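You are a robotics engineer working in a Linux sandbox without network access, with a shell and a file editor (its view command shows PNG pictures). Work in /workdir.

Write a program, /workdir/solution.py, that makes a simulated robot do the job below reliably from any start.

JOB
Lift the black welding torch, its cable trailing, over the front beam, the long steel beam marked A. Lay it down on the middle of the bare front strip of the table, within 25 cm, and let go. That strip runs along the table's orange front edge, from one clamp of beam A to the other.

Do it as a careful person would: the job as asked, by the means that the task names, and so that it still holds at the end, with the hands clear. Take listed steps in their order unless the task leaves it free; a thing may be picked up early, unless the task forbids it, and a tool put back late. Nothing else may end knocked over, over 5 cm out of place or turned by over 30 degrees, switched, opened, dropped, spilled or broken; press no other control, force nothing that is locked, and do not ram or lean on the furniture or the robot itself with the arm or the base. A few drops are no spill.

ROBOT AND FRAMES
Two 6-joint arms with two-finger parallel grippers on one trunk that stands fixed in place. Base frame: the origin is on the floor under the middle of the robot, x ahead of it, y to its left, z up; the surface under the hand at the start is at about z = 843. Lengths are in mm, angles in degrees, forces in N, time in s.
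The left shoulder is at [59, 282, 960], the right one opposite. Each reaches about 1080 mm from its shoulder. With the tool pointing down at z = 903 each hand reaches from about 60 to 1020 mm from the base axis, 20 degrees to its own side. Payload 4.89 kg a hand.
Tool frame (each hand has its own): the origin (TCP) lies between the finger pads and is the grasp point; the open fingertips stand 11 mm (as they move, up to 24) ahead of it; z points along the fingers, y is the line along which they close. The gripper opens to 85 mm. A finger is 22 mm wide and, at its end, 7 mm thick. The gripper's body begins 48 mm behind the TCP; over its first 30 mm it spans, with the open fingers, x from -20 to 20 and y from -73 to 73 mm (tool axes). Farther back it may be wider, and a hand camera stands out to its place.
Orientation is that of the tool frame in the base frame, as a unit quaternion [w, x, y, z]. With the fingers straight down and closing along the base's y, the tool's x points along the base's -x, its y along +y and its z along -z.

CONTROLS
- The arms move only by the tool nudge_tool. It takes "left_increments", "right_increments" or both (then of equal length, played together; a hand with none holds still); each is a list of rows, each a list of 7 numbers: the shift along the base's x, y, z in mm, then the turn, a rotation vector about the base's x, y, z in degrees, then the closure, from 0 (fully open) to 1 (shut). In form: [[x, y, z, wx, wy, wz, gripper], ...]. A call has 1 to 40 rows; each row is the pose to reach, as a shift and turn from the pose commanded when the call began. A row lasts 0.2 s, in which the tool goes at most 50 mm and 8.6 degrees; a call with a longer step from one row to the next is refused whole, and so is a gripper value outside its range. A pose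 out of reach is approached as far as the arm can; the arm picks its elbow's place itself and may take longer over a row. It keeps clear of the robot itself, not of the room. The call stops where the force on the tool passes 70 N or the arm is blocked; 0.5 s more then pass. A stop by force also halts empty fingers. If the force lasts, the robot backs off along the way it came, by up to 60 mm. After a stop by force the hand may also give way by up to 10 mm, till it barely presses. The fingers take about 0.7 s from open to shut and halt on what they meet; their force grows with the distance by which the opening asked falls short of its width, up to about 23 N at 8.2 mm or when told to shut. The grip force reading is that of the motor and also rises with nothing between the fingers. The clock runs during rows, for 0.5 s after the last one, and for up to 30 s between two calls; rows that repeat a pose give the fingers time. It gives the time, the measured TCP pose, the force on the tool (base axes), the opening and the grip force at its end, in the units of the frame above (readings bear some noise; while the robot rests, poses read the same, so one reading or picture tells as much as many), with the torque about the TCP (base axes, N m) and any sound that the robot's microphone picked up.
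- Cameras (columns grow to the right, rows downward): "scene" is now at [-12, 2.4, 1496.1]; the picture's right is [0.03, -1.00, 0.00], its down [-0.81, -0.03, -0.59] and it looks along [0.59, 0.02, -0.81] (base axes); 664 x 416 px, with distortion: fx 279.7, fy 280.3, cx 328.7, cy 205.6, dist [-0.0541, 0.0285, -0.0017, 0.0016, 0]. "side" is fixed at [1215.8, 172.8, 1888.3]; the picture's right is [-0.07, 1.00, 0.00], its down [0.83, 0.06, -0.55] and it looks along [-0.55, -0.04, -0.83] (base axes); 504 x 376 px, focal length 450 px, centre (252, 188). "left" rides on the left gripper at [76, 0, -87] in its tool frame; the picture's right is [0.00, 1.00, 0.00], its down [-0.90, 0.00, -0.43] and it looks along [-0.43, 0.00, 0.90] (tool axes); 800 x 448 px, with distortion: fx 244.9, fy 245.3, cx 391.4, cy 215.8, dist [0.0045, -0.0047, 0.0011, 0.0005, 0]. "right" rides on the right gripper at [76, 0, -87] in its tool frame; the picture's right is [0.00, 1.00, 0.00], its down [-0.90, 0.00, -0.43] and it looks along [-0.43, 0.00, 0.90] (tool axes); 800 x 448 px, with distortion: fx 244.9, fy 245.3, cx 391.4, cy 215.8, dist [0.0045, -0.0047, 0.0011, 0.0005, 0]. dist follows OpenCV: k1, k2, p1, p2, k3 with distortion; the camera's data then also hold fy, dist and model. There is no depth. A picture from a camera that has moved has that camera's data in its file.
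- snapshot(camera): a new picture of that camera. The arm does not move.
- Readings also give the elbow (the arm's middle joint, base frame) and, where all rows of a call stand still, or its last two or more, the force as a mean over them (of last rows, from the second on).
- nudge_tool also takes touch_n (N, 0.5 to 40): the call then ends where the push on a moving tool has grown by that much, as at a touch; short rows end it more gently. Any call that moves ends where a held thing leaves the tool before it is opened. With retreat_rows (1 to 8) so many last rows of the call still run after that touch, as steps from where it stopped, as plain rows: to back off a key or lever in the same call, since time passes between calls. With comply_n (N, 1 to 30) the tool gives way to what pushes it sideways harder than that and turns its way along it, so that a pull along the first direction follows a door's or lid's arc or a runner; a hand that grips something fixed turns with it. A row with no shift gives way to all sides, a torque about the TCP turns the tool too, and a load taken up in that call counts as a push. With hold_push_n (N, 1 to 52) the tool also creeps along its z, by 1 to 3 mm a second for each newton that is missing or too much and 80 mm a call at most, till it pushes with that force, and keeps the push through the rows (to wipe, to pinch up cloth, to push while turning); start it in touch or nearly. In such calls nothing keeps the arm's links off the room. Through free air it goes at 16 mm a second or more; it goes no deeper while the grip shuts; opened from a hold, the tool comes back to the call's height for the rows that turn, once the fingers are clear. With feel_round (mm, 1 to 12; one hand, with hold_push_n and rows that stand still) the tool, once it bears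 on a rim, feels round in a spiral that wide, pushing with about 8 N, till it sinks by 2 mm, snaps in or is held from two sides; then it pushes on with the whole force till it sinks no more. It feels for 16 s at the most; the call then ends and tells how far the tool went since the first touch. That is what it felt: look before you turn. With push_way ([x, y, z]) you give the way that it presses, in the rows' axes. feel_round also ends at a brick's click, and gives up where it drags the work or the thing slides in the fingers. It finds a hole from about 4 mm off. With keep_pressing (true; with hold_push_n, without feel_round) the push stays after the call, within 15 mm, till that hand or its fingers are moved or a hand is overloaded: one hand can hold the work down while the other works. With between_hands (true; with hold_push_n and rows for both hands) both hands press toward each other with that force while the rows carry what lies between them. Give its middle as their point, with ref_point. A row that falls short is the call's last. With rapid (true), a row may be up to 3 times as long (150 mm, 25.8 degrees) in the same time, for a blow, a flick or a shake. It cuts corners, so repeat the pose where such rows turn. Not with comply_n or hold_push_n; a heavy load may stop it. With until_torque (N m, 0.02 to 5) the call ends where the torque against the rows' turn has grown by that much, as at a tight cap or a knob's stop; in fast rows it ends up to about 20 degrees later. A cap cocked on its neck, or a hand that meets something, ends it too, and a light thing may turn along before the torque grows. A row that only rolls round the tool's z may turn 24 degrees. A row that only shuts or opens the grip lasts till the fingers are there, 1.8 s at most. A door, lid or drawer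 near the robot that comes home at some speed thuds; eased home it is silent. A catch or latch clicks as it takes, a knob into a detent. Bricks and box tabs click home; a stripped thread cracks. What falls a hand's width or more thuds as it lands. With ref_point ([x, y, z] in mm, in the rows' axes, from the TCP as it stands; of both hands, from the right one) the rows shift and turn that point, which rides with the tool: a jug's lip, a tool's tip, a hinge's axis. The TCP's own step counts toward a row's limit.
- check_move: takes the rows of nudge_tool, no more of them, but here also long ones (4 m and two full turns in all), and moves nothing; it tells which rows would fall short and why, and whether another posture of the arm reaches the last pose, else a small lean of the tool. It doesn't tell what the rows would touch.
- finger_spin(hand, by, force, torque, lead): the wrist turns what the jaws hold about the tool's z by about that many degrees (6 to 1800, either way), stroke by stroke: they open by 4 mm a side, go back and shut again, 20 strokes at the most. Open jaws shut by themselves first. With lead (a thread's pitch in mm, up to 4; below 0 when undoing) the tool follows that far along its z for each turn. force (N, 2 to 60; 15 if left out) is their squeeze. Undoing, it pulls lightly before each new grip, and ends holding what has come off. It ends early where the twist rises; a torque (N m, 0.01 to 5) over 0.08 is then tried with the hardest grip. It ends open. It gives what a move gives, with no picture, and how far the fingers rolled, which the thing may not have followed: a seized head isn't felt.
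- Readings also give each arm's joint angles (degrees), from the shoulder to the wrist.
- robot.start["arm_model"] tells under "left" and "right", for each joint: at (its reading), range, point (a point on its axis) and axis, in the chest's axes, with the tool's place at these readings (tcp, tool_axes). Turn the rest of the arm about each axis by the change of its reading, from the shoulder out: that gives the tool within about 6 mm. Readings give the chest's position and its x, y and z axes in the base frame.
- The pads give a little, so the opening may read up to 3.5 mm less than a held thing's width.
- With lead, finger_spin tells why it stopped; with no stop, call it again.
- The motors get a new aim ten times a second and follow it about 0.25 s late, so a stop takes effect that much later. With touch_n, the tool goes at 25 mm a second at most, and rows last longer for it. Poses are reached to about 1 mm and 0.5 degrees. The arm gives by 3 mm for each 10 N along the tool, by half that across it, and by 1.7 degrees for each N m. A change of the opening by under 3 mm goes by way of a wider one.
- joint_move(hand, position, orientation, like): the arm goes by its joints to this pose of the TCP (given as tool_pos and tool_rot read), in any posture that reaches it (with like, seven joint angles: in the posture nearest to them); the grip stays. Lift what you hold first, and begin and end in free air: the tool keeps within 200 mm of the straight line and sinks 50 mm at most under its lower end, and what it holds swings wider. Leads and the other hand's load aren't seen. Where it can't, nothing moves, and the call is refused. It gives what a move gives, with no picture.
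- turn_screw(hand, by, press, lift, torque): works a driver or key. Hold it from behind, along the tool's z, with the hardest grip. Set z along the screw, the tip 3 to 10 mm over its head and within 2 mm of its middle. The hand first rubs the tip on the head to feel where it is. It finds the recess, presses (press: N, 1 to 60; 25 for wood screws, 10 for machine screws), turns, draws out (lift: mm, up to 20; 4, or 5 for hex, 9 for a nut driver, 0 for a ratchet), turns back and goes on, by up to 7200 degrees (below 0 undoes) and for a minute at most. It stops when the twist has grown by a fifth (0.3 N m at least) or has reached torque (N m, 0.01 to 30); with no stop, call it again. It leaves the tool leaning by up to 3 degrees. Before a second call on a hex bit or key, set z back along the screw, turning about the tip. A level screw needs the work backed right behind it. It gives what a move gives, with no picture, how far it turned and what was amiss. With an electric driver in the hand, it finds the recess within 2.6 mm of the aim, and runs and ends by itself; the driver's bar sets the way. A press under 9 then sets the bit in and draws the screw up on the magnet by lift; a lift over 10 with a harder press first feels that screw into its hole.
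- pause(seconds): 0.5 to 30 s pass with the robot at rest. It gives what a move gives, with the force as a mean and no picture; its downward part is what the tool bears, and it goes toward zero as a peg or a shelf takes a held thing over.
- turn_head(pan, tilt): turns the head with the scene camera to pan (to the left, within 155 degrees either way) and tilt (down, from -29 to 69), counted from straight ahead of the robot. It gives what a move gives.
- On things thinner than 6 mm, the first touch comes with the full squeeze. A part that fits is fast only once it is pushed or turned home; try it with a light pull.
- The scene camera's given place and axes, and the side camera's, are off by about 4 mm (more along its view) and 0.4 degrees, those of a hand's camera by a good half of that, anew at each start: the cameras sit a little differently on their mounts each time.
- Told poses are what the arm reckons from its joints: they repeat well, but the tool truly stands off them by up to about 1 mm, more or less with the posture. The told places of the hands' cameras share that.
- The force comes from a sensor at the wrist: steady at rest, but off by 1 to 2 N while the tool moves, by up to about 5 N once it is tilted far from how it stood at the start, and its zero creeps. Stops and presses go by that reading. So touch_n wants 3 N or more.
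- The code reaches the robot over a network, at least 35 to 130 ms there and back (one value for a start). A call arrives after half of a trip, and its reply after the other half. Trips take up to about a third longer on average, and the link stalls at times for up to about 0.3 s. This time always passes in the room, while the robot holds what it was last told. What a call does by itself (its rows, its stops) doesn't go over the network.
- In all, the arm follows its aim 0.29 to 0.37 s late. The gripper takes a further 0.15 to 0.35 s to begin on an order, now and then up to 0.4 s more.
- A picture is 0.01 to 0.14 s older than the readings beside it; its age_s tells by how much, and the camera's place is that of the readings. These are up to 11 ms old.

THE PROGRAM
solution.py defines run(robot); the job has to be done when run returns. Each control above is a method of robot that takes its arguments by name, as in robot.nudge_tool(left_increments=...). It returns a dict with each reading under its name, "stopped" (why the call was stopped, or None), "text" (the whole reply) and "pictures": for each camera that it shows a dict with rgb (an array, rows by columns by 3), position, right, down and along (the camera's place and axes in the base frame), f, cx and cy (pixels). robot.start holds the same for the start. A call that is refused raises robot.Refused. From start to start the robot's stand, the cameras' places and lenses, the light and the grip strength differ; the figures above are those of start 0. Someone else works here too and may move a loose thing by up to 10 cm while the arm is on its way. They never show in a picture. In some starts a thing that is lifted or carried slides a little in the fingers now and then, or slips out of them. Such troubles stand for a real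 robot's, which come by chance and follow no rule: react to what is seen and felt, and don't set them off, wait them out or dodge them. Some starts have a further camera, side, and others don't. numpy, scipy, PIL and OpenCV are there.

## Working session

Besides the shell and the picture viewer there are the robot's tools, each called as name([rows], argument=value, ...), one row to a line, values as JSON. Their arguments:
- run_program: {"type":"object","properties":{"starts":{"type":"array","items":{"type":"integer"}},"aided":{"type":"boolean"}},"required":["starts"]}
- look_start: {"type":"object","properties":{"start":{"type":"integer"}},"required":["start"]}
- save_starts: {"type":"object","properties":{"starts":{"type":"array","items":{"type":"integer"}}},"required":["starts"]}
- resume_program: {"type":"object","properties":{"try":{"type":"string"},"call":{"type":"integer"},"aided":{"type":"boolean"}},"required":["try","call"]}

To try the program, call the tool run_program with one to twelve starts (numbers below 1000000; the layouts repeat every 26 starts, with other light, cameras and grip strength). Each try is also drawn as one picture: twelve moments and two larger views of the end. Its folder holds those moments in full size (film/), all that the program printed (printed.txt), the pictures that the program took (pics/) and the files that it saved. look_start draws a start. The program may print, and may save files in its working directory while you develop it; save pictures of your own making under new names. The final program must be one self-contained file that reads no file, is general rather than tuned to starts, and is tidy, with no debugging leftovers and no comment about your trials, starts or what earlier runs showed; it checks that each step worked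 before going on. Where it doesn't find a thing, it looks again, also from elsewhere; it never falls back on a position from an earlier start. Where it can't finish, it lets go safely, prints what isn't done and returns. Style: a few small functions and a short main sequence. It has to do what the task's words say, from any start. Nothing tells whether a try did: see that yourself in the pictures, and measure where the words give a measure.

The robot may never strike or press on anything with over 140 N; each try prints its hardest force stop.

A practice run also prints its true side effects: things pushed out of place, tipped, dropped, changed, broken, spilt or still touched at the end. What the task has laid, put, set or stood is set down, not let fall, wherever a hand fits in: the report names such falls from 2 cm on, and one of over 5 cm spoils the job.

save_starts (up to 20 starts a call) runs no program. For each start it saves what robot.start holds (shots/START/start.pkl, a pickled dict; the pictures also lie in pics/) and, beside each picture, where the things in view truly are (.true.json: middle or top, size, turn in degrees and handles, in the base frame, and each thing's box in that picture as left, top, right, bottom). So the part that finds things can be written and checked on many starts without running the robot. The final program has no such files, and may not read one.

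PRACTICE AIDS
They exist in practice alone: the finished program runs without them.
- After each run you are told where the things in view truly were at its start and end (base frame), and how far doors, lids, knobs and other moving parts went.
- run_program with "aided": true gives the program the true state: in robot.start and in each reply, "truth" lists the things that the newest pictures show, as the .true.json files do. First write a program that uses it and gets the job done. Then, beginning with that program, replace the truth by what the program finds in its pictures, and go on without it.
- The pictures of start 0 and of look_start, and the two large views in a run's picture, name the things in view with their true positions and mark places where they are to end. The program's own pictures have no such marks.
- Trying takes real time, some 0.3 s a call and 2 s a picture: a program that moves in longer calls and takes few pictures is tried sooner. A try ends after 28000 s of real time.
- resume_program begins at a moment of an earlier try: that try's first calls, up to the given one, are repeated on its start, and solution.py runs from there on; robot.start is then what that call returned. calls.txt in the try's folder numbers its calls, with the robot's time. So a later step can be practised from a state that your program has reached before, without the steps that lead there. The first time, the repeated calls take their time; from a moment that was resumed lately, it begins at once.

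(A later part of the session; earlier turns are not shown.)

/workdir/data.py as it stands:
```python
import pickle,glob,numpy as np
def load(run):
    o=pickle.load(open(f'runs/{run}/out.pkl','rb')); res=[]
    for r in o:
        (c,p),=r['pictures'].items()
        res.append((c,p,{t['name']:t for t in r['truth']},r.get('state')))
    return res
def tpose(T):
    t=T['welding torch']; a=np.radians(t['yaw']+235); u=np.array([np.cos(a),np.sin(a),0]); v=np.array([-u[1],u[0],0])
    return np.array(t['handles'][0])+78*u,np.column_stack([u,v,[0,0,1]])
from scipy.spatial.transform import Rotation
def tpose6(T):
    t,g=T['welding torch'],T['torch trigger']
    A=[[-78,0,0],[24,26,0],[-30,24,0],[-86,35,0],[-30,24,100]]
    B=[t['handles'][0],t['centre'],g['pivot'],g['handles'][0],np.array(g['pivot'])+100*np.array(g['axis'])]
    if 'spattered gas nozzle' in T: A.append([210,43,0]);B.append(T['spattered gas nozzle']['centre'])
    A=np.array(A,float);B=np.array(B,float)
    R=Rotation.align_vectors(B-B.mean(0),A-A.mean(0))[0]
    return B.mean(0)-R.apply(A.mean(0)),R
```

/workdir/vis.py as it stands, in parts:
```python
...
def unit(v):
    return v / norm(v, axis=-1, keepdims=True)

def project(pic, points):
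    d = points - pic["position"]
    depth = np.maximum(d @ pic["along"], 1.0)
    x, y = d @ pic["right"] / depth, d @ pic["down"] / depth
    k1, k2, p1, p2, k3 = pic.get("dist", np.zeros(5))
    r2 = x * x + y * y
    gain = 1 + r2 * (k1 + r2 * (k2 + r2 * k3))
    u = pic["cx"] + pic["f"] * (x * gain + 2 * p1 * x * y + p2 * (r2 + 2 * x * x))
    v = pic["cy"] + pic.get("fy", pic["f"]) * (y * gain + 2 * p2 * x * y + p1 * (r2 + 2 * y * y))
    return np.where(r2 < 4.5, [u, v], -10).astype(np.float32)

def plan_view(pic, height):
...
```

```bash
cd /workdir; cat > vis2.py <<'E'
from vis import *
from scipy.optimize import minimize
ORANGE, BRASS, BLACK, GREY = np.diag([3.0, 2.0, 1.0, 1.0])

def hsv_image(pic):
    rgb = cv2.GaussianBlur(np.asarray(pic["rgb"], np.float32), (0, 0), 0.7)
    red, green, blue = rgb.reshape(-1, 3).T
    tan = (red > 1.2 * blue) & (green > 50)
    if tan.any():
        rgb[..., 1] *= np.median((red[tan] + blue[tan]) / (2 * green[tan]))
    return cv2.split(cv2.cvtColor(rgb, cv2.COLOR_RGB2HSV))

def prism(start, end, section):
    along = unit(np.subtract(end, start))
    return np.array([[x - along[1] * v, y + along[0] * v, w] for x, y in (start, end) for v, w in section])

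def disc(radius, sides=12):
    return [(radius * np.cos(a), radius * np.sin(a)) for a in np.arange(sides) * 2 * np.pi / sides]

def rect(width, height):
    return [(v * width / 2, w * height / 2) for v in (-1, 1) for w in (-1, 1)]

PARTS = [(BLACK, prism((-180, 0), (-148, 0), disc(12))),
         (GREY, prism((-148, 0), (-130, 0), rect(42, 42))),
         (BLACK, prism((-130, 0), (-23, 0), disc(18))),
         (GREY, prism((-23, 0), (23, 0), rect(42, 42))),
         (BLACK, prism((23, 0), (49, 0), disc(17))),
         (BRASS, prism((52, 0), (76, 0), disc(15, 6))),
         (BRASS, prism((175, 17), (187, 25), disc(13))),
         (ORANGE, prism((-104, 34.4), (-33, 24.4), rect(6, 15)))]
CORNERS = np.vstack([c for _, c in PARTS])
SPLITS = np.cumsum([len(c) for _, c in PARTS])[:-1]
MIDS = np.array([c[:,0].mean() for _, c in PARTS])

def likeness(pic):
    hue, sat, val = hsv_image(pic)
    def all_of(*margins):
        return np.clip(np.min(margins, axis=0), -1, 1)
    black = all_of((0.27 - sat) / 0.08, (85 - val) / 15)
    floor = -all_of(-black).clip(0)
    orange = all_of((hue - 8) / 5, (32 - hue) / 4, (sat - 0.58) / 0.12, (sat * val - 62) / 20)
    brass = all_of((hue - 33) / 3, (58 - hue) / 4, (sat - 0.44) / 0.08, (sat * val - 30) / 10)
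    grey = all_of((0.22 - sat) / 0.07, (val - 100).clip(0) / 50)
    return np.dstack([np.maximum(orange, floor), np.maximum(brass, floor), black, np.maximum(grey, floor)])

def matcher(pic, place, turn):
    pixels = project(pic, turn.apply(CORNERS) + place).T
    pixels = pixels[pixels[:,0]!=-10]
    size = pic["rgb"].shape[1::-1]
    low = np.clip(pixels.min(0) - 30, 0, np.subtract(size, 9)).astype(int)
    high = np.clip(pixels.max(0) + 30, low + 8, size).astype(int)
    zoom = 300 / np.sqrt(np.prod(high - low))
    maps = cv2.resize(likeness(pic)[low[1]:high[1], low[0]:high[0]], None, fx=zoom, fy=zoom)
    def match(place, axes, show=False):
        eye = (pic["position"] - place) @ axes
        outlines = np.split((((project(pic, CORNERS @ axes.T + place).T - low + 0.5) * zoom - 0.5) * 16).astype(np.int32), SPLITS)
        far = abs(MIDS - eye[0]); far[-1] = -1 if eye[1] > 20 else 1e9
        drawn = np.zeros_like(maps)
        for i in np.argsort(-far):
            cv2.fillConvexPoly(drawn, cv2.convexHull(outlines[i]), PARTS[i][0], shift=4)
        if show: return drawn, maps
        return np.vdot(drawn, maps)
    return match

def refine(pics, place, turn, n=2):
    matchers = [matcher(p, place, turn) for p in pics]
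    full = [max(m(place, turn.as_matrix(), True)[0].sum(),1) for m in matchers]
    def pose(q):
        return place + turn.apply(q[:3]), turn * Rotation.from_rotvec(q[3:] * [1.5, 0.5, 0.5], degrees=True)
    def cost(q):
        p, r = pose(q); r = r.as_matrix()
        return -sum(m(p, r) / f for m, f in zip(matchers, full))
    q = np.zeros(6); ne=0
    for step in (-10, 5, -2)[:n]:
        f = minimize(cost, q, method="Nelder-Mead", options=dict(initial_simplex=np.vstack([q, q + step * np.eye(6)]), xatol=0.5, fatol=0.005)); q=f.x; ne+=f.nfev
    p,r=pose(q)
    Q=[]
    for m in matchers:
        d,mp=m(p,r.as_matrix(),True); Q.append(((d>0)*(mp>0)).sum((0,1))/np.maximum((d>0).sum((0,1)),1))
    return p,r,Q,ne

def overlay(pic,p,r):
    im=np.array(pic['rgb']).copy()
    for c,P in PARTS: cv2.polylines(im,[cv2.convexHull((project(pic,r.apply(P)+p).T*16).astype(np.int32))],True,(0,255,0),1,cv2.LINE_AA,4)
    return im
E
cat > ev2.py <<'E'
from data import *; from vis2 import *
import time
np.set_printoptions(precision=0,suppress=True,linewidth=200)
rng=np.random.default_rng(0)
for name,idx in (('survey',(0,1)),('hover',(3,)),('depth',(5,)),('held',(7,)),('sv500',(12,13)),('hover2',(15,))):
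  for s in range(1,10):
        L=load(f'005_start{s}')
        T={}
        for i in (range(7) if idx[0]<7 else (7,8) if idx[0]==7 else range(9,18)): T.update(L[i][2])
        o,R=tpose6(T)
        k=1 if name[0]=='s' else .4
        t=time.time()
        p,Q,q,ne=refine([L[i][1] for i in idx],o+k*rng.normal(size=3)*[5,5,10],R*Rotation.from_rotvec(k*rng.normal(size=3)*[15,2,2],degrees=True),3)
        print(s,name,R.inv().apply(p-o),(R.inv()*Q).as_rotvec(degrees=True),np.ravel(q)*100,ne,'%.1f'%(time.time()-t))
E
python3 ev2.py
```

```text
1 survey [-4.  4.  6.] [ 3.  0. -0.] [67. 42. 83. 66. 72. 58. 78. 66.] 218 0.2
2 survey [-4.  1.  4.] [ 2. -0. -1.] [83. 53. 83. 77. 90. 60. 84. 63.] 341 0.2
3 survey [-2. -4. -3.] [ 0. -1. -0.] [88. 56. 81. 63. 94. 63. 81. 60.] 261 0.2
4 survey [-1.  1.  2.] [-2. -1.  0.] [84. 54. 86. 82. 91. 61. 84. 80.] 249 0.2
5 survey [-6. -2.  3.] [ 1. -0. -1.] [85. 55. 85. 74. 90. 62. 86. 63.] 294 0.2
6 survey [-1.  1. -3.] [-0. -1. -0.] [86. 59. 87. 70. 94. 63. 78. 65.] 256 0.2
7 survey [-3. -1.  2.] [-1. -0. -0.] [75. 51. 91. 63. 87. 59. 82. 61.] 255 0.2
8 survey [-1. -1.  3.] [ 1. -1. -0.] [79. 51. 81. 64. 94. 56. 74. 56.] 221 0.2
9 survey [-3.  2.  6.] [ 3. -0. -1.] [76. 54. 86. 71. 80. 56. 79. 59.] 274 0.2
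1 hover [-4.  1. -1.] [3. 1. 0.] [93. 62. 96. 69.] 232 0.1
2 hover [-3. -1. -1.] [3. 1. 0.] [90. 62. 95. 66.] 212 0.1
3 hover [ 1.  2. -6.] [ 1. -0.  0.] [92. 62. 94. 71.] 255 0.1
4 hover [-1.  1.  0.] [1. 1. 0.] [92. 61. 96. 80.] 270 0.1
5 hover [0. 0. 3.] [1. 0. 0.] [93. 62. 94. 76.] 241 0.1
6 hover [-1.  2. -1.] [6. 2. 0.] [90. 62. 97. 69.] 255 0.1
7 hover [-2. -2. -1.] [ 3.  1. -0.] [91. 62. 96. 69.] 215 0.1
8 hover [ 0. -1. -4.] [1. 0. 0.] [92. 63. 94. 74.] 276 0.1
9 hover [-1. -1.  3.] [6. 2. 0.] [90. 63. 97. 74.] 307 0.1
1 depth [-5. -1. 12.] [ 7. -9. -0.] [90.  0. 97. 50.] 267 0.1
2 depth [ 1.  0. -1.] [ 7. -0.  1.] [88. 14. 96. 57.] 226 0.1
3 depth [2. 0. 3.] [ 6. -6.  0.] [89.  0. 96. 55.] 300 0.1
4 depth [1. 1. 2.] [ 8. -0.  1.] [90. 32. 96. 61.] 320 0.1
5 depth [3. 1. 3.] [7. 0. 1.] [89. 44. 96. 57.] 250 0.1
6 depth [3. 2. 2.] [11. -1.  1.] [87. 10. 96. 58.] 254 0.1
7 depth [ 1. -2.  4.] [ 8. -4.  1.] [86.  0. 97. 57.] 250 0.1
8 depth [ 1. -3.  8.] [ 7. -9. -0.] [87.  0. 97. 47.] 273 0.1
9 depth [-2. -3. 17.] [  9. -11.  -0.] [83.  0. 99. 44.] 411 0.1
1 held [-6. -3. 18.] [  8. -13.  -1.] [84.  0. 98. 35.] 358 0.1
2 held [ 0. -1.  3.] [ 9. -3.  0.] [88.  0. 95. 49.] 288 0.1
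3 held [3. 1. 1.] [ 7. -4.  0.] [87.  0. 96. 50.] 275 0.1
4 held [ 0. -0.  8.] [ 8. -4.  0.] [88.  1. 94. 50.] 262 0.1
5 held [ 3. -0.  4.] [ 8. -0.  1.] [90. 41. 96. 55.] 353 0.1
6 held [-5. -3. 18.] [  7. -15.  -2.] [86.  0. 98. 36.] 381 0.1
7 held [-2. -3. 11.] [ 9. -9.  0.] [85.  0. 98. 42.] 269 0.1
8 held [ 3. -1. -2.] [ 8. -1.  1.] [89. 13. 95. 50.] 302 0.1
9 held [-4. -2. 18.] [ 22. -11.   1.] [84.  0. 98. 37.] 313 0.1
1 sv500 [-4.  5.  6.] [ 3. -1. -0.] [73. 42. 81. 66. 69. 58. 75. 48.] 232 0.2
2 sv500 [-3.  2.  4.] [ 1. -0. -1.] [94. 16. 83. 58. 94. 63. 84. 59.] 224 0.2
3 sv500 [-4. -3. -1.] [ 1. -1.  0.] [84. 50. 77. 54. 92. 79. 81. 48.] 218 0.2
4 sv500 [1. 1. 2.] [ 4. -1. -1.] [79. 63. 90. 86. 87. 81. 85. 80.] 306 0.2
5 sv500 [-6.  2.  4.] [-1. -0. -1.] [76. 67. 92. 84. 89. 75. 86. 50.] 231 0.2
6 sv500 [ 1. -1. -2.] [-0. -0. -0.] [79. 72. 95. 84. 93. 53. 70. 83.] 238 0.2
7 sv500 [-2. -1.  2.] [-2.  0. -0.] [80. 65. 96. 85. 90. 53. 85. 64.] 231 0.2
8 sv500 [-0. -1.  2.] [-5. -1. -0.] [78. 53. 89. 74. 94. 48. 83. 55.] 301 0.2
9 sv500 [-3.  1.  5.] [-5. -0. -0.] [60. 56. 93. 86. 85. 54. 82. 66.] 272 0.2
1 hover2 [-4.  1. -0.] [4. 1. 0.] [91. 62. 97. 64.] 326 0.1
2 hover2 [-3.  0. -1.] [1. 0. 0.] [90. 63. 95. 73.] 201 0.1
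3 hover2 [ 0.  0. -7.] [-4.  2.  0.] [92. 63. 95. 75.] 266 0.1
4 hover2 [-0.  1.  2.] [3. 0. 0.] [90. 69. 97. 75.] 281 0.1
5 hover2 [ 1. -0.  3.] [ 4.  1. -0.] [90. 65. 96. 76.] 239 0.1
6 hover2 [-1.  1.  5.] [-29.  -0.  -1.] [86. 48. 92. 82.] 264 0.1
7 hover2 [-2. -2.  0.] [-2.  1. -0.] [94. 52. 96. 78.] 245 0.1
8 hover2 [ 0. -2. -2.] [-3. -0.  0.] [93. 59. 94. 73.] 234 0.1
9 hover2 [-1. -1.  2.] [7. 3. 0.] [91. 60. 97. 76.] 270 0.1
```

```bash
cd /workdir; python3 -c "
from data import *; from vis2 import *
ims=[];ms=[]
for s,i in ((1,3),(1,7),(5,7),(9,7),(6,15)):
    L=load(f'005_start{s}'); o,R=tpose6(L[i][2]); pic=L[i][1]
    p,Q,q,ne=refine([pic],o,R,3)
    ims.append(overlay(pic,p,Q)[:,250:550])
    l=likeness(pic).clip(0); m=l@np.array([[255,100,0],[255,255,0],[0,0,200],[200,200,200]])
    ms.append(overlay({**pic,'rgb':m.clip(0,255).astype(np.uint8)},o,R)[:,250:550])
cv2.imwrite('v/a.png',np.vstack([np.hstack(ims),np.hstack(ms)])[:,:,::-1])"
```

```text
(no output)
```

View /workdir/v/a.png

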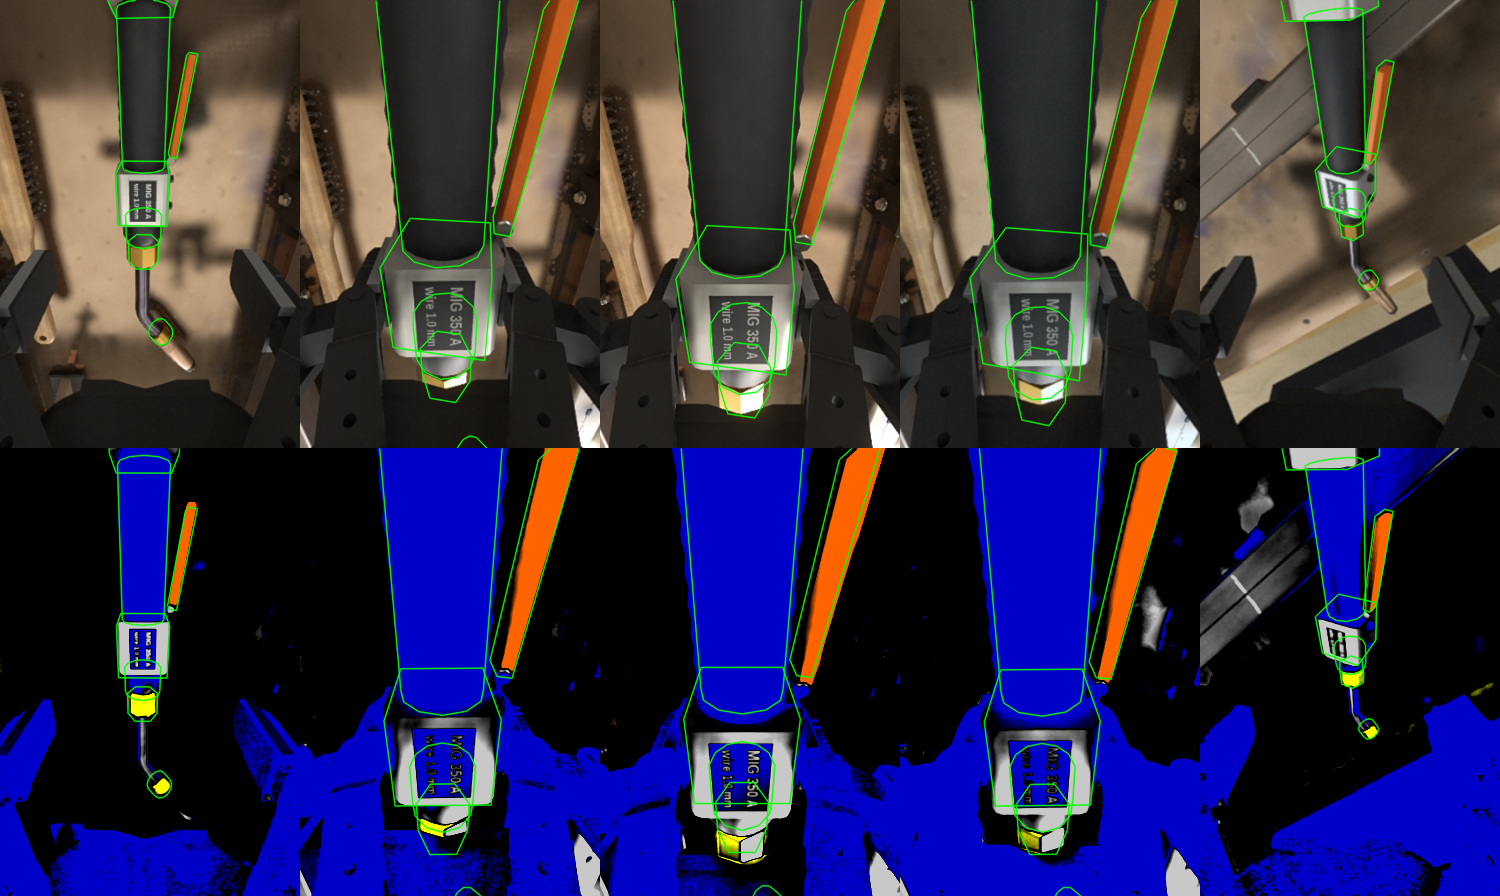

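```bash
cd /workdir; cat > cal.py <<'E'
from data import *; import vis2; from vis2 import *
P=dict(hr=19,tw=5,th=14,t0=-104,t1=-33,v0=34.4,v1=24.4,bw=42,bh=42,fr=17,fe=49,n0=52,n1=76,nr=14,rr=12,rl=6.5,c0=-148,c1=-130)
def build(P):
    globals().update(P)
    vis2.PARTS=[(BLACK, prism((-180, 0), (c0, 0), disc(12))),(GREY, prism((c0, 0), (c1, 0), rect(bw, bh))),(BLACK, prism((c1, 0), (-23, 0), disc(hr))),
         (GREY, prism((-23, 0), (23, 0), rect(bw, bh))),(BLACK, prism((23, 0), (fe, 0), disc(fr))),(BRASS, prism((n0, 0), (n1, 0), disc(nr, 6))),
         (BRASS, prism((181-.82*rl, 21-.57*rl), (181+.82*rl, 21+.57*rl), disc(rr))),(ORANGE, prism((t0, v0), (t1, v1), rect(tw, th)))]
    vis2.CORNERS=np.vstack([c for _, c in vis2.PARTS])
build(P)
C=[]
for s in range(1,10):
    L=load(f'005_start{s}')
    for i in (3,5,15,0,1):
        T={}
        for j in (range(7) if i<7 else range(9,18)): T.update(L[j][2])
        o,R=tpose6(T); m=matcher(L[i][1],o,R); M=R.as_matrix(); C.append([m,o,M,m(o,M,True)[0].sum()*(3 if i<2 else 1)])
for it in range(4):
    for c in C:
        f=minimize(lambda q:-c[0](c[1]+[*q,0],c[2]),[0,0],method='Nelder-Mead',options=dict(initial_simplex=[[0,0],[2,0],[0,2]],xatol=.1)); c[1]=c[1]+[*f.x,0]
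    for k in P:
        sc=[]
        ds=[-1,-.5,-.25,0,.25,.5,1]
        for d in ds:
            build({**P,k:P[k]+d}); sc.append(sum(c[0](c[1],c[2])/c[3] for c in C))
        P[k]+=ds[np.argmax(sc)]; build(P)
    print(max(sc),P)
E
python3 cal.py
```

```text
23.119083 {'hr': 18.5, 'tw': 5, 'th': 14, 't0': -104, 't1': -33, 'v0': 34.4, 'v1': 24.65, 'bw': 41, 'bh': 42, 'fr': 16, 'fe': 48, 'n0': 51, 'n1': 75, 'nr': 13, 'rr': 11, 'rl': 5.5, 'c0': -147, 'c1': -130.5}
23.37769 {'hr': 18.5, 'tw': 5, 'th': 14, 't0': -104, 't1': -33.5, 'v0': 34.4, 'v1': 24.9, 'bw': 40, 'bh': 42, 'fr': 15, 'fe': 47, 'n0': 50, 'n1': 74.5, 'nr': 12.75, 'rr': 10, 'rl': 4.5, 'c0': -146, 'c1': -130.75}
23.456486 {'hr': 18.5, 'tw': 5, 'th': 14, 't0': -104, 't1': -34.0, 'v0': 34.4, 'v1': 24.9, 'bw': 40, 'bh': 42, 'fr': 14.5, 'fe': 46.5, 'n0': 49, 'n1': 74.5, 'nr': 12.75, 'rr': 9, 'rl': 4.5, 'c0': -145, 'c1': -131.25}
23.485943 {'hr': 18.5, 'tw': 5, 'th': 14, 't0': -104, 't1': -34.0, 'v0': 34.4, 'v1': 24.9, 'bw': 40, 'bh': 42, 'fr': 14.5, 'fe': 46.25, 'n0': 48.75, 'n1': 73.5, 'nr': 12.75, 'rr': 9, 'rl': 4.5, 'c0': -145.5, 'c1': -131.25}
```

```bash
cd /workdir; python3 - <<'E'
s=open('vis2.py').read()
a=s.index('PARTS = ['); b=s.index('CORNERS =')
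s=s[:a]+'''PARTS = [(BLACK, prism((-180, 0), (-147, 0), disc(11))),
         (GREY, prism((-147, 0), (-131, 0), rect(41, 42))),
         (BLACK, prism((-131, 0), (-23, 0), disc(18.5))),
         (GREY, prism((-23, 0), (23, 0), rect(41, 42))),
         (BLACK, prism((23, 0), (47, 0), disc(15))),
         (BRASS, prism((50, 0), (75, 0), disc(13, 6))),
         (BRASS, prism((177, 18), (185, 24), disc(10))),
         (ORANGE, prism((-104, 34.4), (-34, 25), rect(5, 14)))]
'''+s[b:]
open('vis2.py','w').write(s)
E
sed -i "s/for name,idx in .*/for name,idx in (('hover',(3,4)),('depth',(5,)),('depth',(5,6)),('held',(7,)),('held',(7,8)),('hover2',(15,16))):/; s/,np.ravel(q)\*100,ne,'%.1f'%(time.time()-t)//" ev2.py; python3 ev2.py | paste - - - | column -t -s$'\t'
python3 -c "
from data import *; from vis2 import *
rows=[]
for s in (3,5,9):
    L=load(f'005_start{s}')
    a=[plan_view(L[i][1],BEAM_Z) for i in (1,0)]
    h,sa,v=[np.hstack([a[0][k][:,:500],a[1][k][:,500:]])[130:330] for k in range(3)]
    rgb=cv2.cvtColor(np.dstack([h,sa,v]),cv2.COLOR_HSV2RGB)
    g=np.dstack([sa*500]*3); g[(h>55)&(h<170)&(sa>.05)&(v>90)]=(0,255,0)
    rows+=[rgb,g]
cv2.imwrite('v/a.png',np.vstack(rows)[:,:,::-1].clip(0,255))"
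```

```text
bash: column: command not found
[ WARN:0@0.585] global loadsave.cpp:1063 imwrite_ Unsupported depth image for selected encoder is fallbacked to CV_8U.
```

View /workdir/v/a.png

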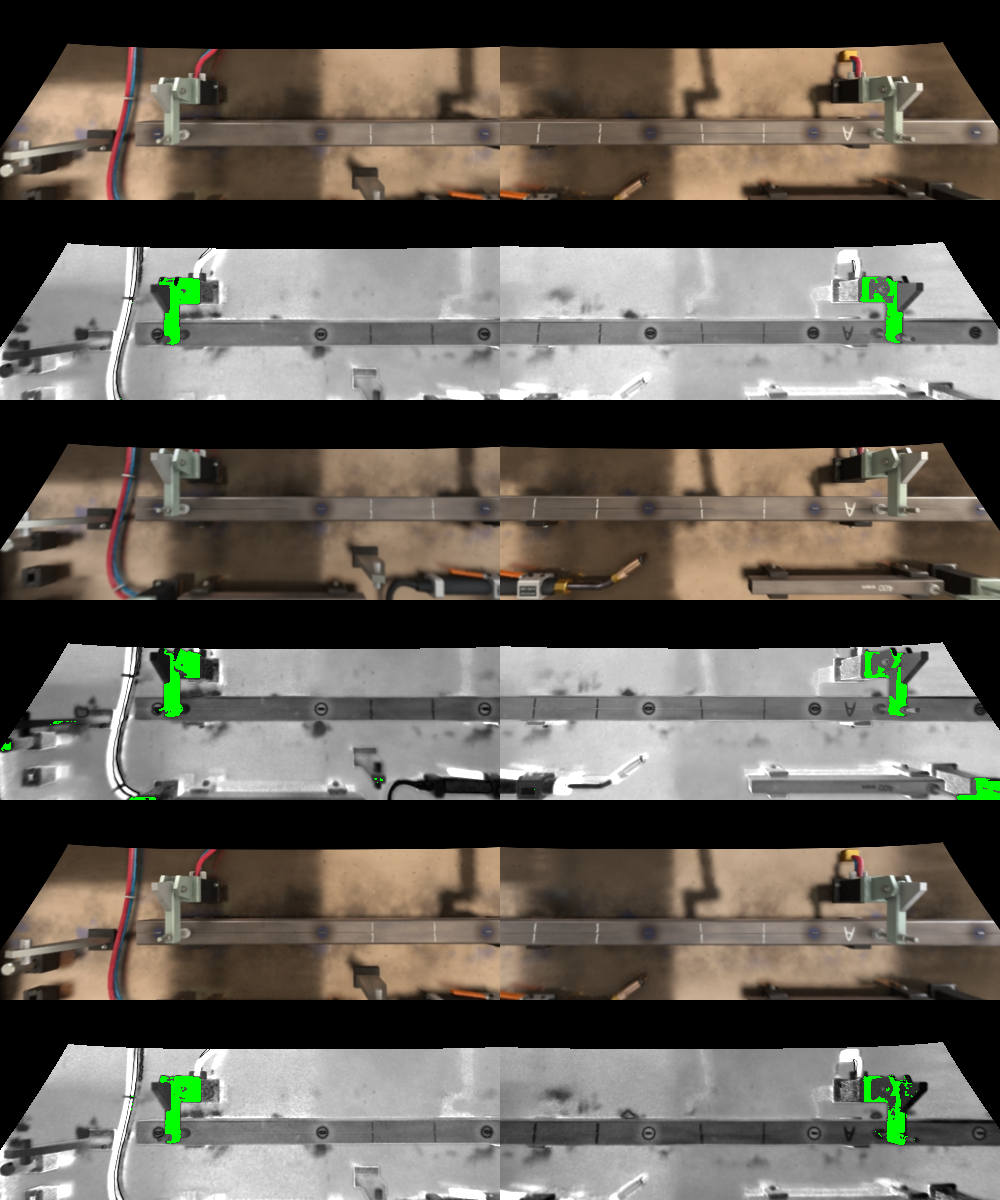

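```bash
cd /workdir; python3 ev2.py | tr -d '.' | tr -s ' ' | paste -d'|' - - -
```

```text
1 hover [-7 -0 6] [-1 -1 0]|2 hover [-1 -0 1] [-1 -1 0]|3 hover [-4 -0 3] [ 4 0 -0]
4 hover [-1 1 3] [-2 -2 0]|5 hover [-0 -1 2] [ 0 -0 -0]|6 hover [ 0 2 -1] [ 2 -0 0]
7 hover [-2 -2 2] [-0 -1 -0]|8 hover [ 2 -2 0] [ 0 -1 0]|9 hover [ 2 -1 -0] [-2 -1 0]
1 depth [-3 -0 1] [ 0 -0 -0]|2 depth [-1 -1 0] [ 2 -0 0]|3 depth [ 1 1 -1] [ 1 -2 -0]
4 depth [-0 -0 3] [ 0 -1 -0]|5 depth [ 1 -1 5] [ 1 -1 -0]|6 depth [2 2 2] [ 4 -0 1]
7 depth [ 0 -2 -1] [ 3 -0 1]|8 depth [ 2 -1 -1] [ 1 -0 0]|9 depth [ 2 -1 4] [ 4 -0 1]
1 depth [-7 0 5] [ 1 -2 0]|2 depth [ 1 -0 0] [ 1 -1 0]|3 depth [-4 -1 2] [ 3 -0 0]
4 depth [-1 1 4] [ 1 -1 1]|5 depth [-4 -1 6] [ 2 0 -0]|6 depth [ 1 2 -1] [ 2 -0 0]
7 depth [-3 -3 2] [ 2 -1 -0]|8 depth [ 3 -1 -1] [ 3 -1 0]|9 depth [ 4 -0 1] [-0 -1 -0]
1 held [-3 -0 2] [ 2 -1 -0]|2 held [-1 -0 1] [ 2 -0 0]|3 held [ 0 -0 3] [ 0 -4 -2]
4 held [0 0 3] [ 1 0 -0]|5 held [ 1 -1 5] [ 1 -1 -0]|6 held [-1 0 3] [ 3 -1 -0]
7 held [ 0 -2 -1] [ 3 -0 0]|8 held [ 2 -2 -1] [ 2 -1 -0]|9 held [ 2 -0 4] [ 5 -0 1]
1 held [-6 1 5] [ 4 -2 1]|2 held [2 0 1] [-0 -1 0]|3 held [-3 1 0] [ 6 -0 0]
4 held [0 2 3] [ 2 -1 1]|5 held [-1 -1 6] [ 2 -1 -0]|6 held [1 2 0] [ 1 -1 -0]
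7 held [-4 -2 2] [ 3 -1 0]|8 held [ 3 -2 1] [ 1 -1 0]|9 held [4 1 1] [ 1 -1 0]
1 hover2 [-7 1 6] [-1 -2 0]|2 hover2 [-1 -0 2] [-1 -1 0]|3 hover2 [-2 0 1] [ 3 0 -0]
4 hover2 [1 0 3] [-0 -1 -1]|5 hover2 [0 0 1] [ 2 0 -0]|6 hover2 [ 2 -1 -1] [-0 -0 -0]
7 hover2 [-2 -1 1] [ 0 1 -0]|8 hover2 [ 2 -1 -0] [ 1 -1 0]|9 hover2 [2 0 0] [-1 -1 0]
```

```bash
cd /workdir; cat > solution.py <<'E'
def run(robot):
    for rows in ([[100,-200,-50,0,0,90,0],[200,-240,-200,0,0,90,0]],[[100,-200,-50,0,0,90,0],[330,-240,-200,0,0,90,0]],[[0,-240,-50,0,0,160,0]]):
        print(robot.check_move(left_increments=rows))
E
```

```text
(no output)
```

run_program(starts=[0], aided=true)

```text
start 0: the program ran to its end; ended at 0 s after 3 calls; force stops 0; side effects: none; picture: runs/006_start0/film.png
truly, at the start (base frame, mm): welding torch middle [774.0, 64.0, 865.0], turned -145.0 degrees; fixture table front strip top [468.0, 80.0, 843.0], turned -90.0 degrees; steel beam middle [625.0, 135.0, 888.0], turned -90.0 degrees; spattered gas nozzle middle [757.0, 250.0, 865.0], turned -145.0 degrees; short square tube middle [830.0, -460.0, 878.0], turned -90.0 degrees; torch trigger middle [771.0, -27.0, 865.0], turned to -0.0 degrees (shut 0.0, open 9.0); front right clamp arm middle [580.0, -630.0, 951.0], turned to -0.4 degrees (shut -6.0, open 95.0)
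truly, at the end (base frame, mm): welding torch middle [774.0, 64.0, 865.0], turned -145.0 degrees; fixture table front strip top [468.0, 80.0, 843.0], turned -90.0 degrees; steel beam middle [625.0, 135.0, 888.0], turned -90.0 degrees; spattered gas nozzle middle [757.0, 250.0, 865.0], turned -145.0 degrees; short square tube middle [830.0, -460.0, 878.0], turned -90.0 degrees; torch trigger middle [771.0, -27.0, 865.0], turned to -0.0 degrees (shut 0.0, open 9.0); front right clamp arm middle [580.0, -630.0, 951.0], turned to -0.4 degrees (shut -6.0, open 95.0)
truly, parts that move: torch trigger turns from 0 (shut) to 9 (open) degrees: -0 at the start, -0 to -0 on the way, -0 at the end; front right clamp arm turns from -6 (shut) to 95 (open) degrees: -0.4 at the start, -0.4 to -0.4 on the way, -0.4 at the end
.0, 865.0]]}, {'name': 'fixture table front strip', 'top': [468.0, 80.0, 843.0], 'size': [1120.0, 240.0], 'yaw': -90.0}, {'name': 'steel beam', 'centre': [625.0, 135.0, 888.0], 'size': [1730.0, 50.0, 50.0], 'yaw': -90.0, 'tilt': 0, 'foot_top_z': [863.0, 913.0]}, {'name': 'spattered gas nozzle', 'centre': [757.0, 250.0, 865.0], 'size': [23.0, 23.0, 62.0], 'yaw': -145.0, 'tilt': 90, 'foot_top_z': [854.0, 877.0]}, {'name': 'short square tube', 'centre': [830.0, -460.0, 878.0], 'size': [400.0, 30.0, 30.0], 'yaw': -90.0, 'tilt': 0, 'foot_top_z': [863.0, 894.0]}, {'name': 'torch trigger', 'centre': [771.0, -27.0, 865.0], 'handles': [[765.0, -46.0, 865.0]], 'moves': 'turns', 'axis': [0.0, 0.0, 1.0], 'pivot': [776.0, 10.0, 865.0], 'now': -0.0, 'shut_open': [0.0, 9.0]}, {'name': 'front right clamp arm', 'centre': [580.0, -630.0, 951.0], 'moves': 'turns', 'axis': [0.0, -1.0, 0.0], 'pivot': [540.0, -630.0, 948.0], 'now': -0.4, 'shut_open': [-6.0, 95.0]}], 'pictures': {}}
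{'stopped': None, 'text': 'left hand would fall short: row 1 (row 1: joint 6 at its end (1 is at the shoulder); short by 12.0 mm and 8.0 degrees; another posture of the arm reaches the last pose)', 'left hand would fall short': 'row 1 (row 1: joint 6 at its end (1 is at the shoulder); short by 12.0 mm and 8.0 degrees; another posture of the arm reaches the last pose)', 'truth': [{'name': 'welding torch', 'centre': [774.0, 64.0, 865.0], 'size': [209.0, 44.0, 378.0], 'yaw': -145.0, 'tilt': 90, 'foot_top_z': [843.0, 887.0], 'handles': [[800.0, -38.0, 865.0]]}, {'name': 'fixture table front strip', 'top': [468.0, 80.0, 843.0], 'size': [1120.0, 240.0], 'yaw': -90.0}, {'name': 'steel beam', 'centre': [625.0, 135.0, 888.0], 'size': [1730.0, 50.0, 50.0], 'yaw': -90.0, 'tilt': 0, 'foot_top_z': [863.0, 913.0]}, {'name': 'spattered gas nozzle', 'centre': [757.0, 250.0, 865.0], 'size': [23.0, 23.0, 62.0], 'yaw': -145.0, 'tilt': 90, 'foot_top_z': [854.0, 877.0]}, {'name': 'short square tube', 'centre': [830.0, -460.0, 878.0], 'size': [400.0, 30.0, 30.0], 'yaw': -90.0, 'tilt': 0, 'foot_top_z': [863.0, 894.0]}, {'name': 'torch trigger', 'centre': [771.0, -27.0, 865.0], 'handles': [[765.0, -46.0, 865.0]], 'moves': 'turns', 'axis': [0.0, 0.0, 1.0], 'pivot': [776.0, 10.0, 865.0], 'now': -0.0, 'shut_open': [0.0, 9.0]}, {'name': 'front right clamp arm', 'centre': [580.0, -630.0, 951.0], 'moves': 'turns', 'axis': [0.0, -1.0, 0.0], 'pivot': [540.0, -630.0, 948.0], 'now': -0.4, 'shut_open': [-6.0, 95.0]}], 'pictures': {}}
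```

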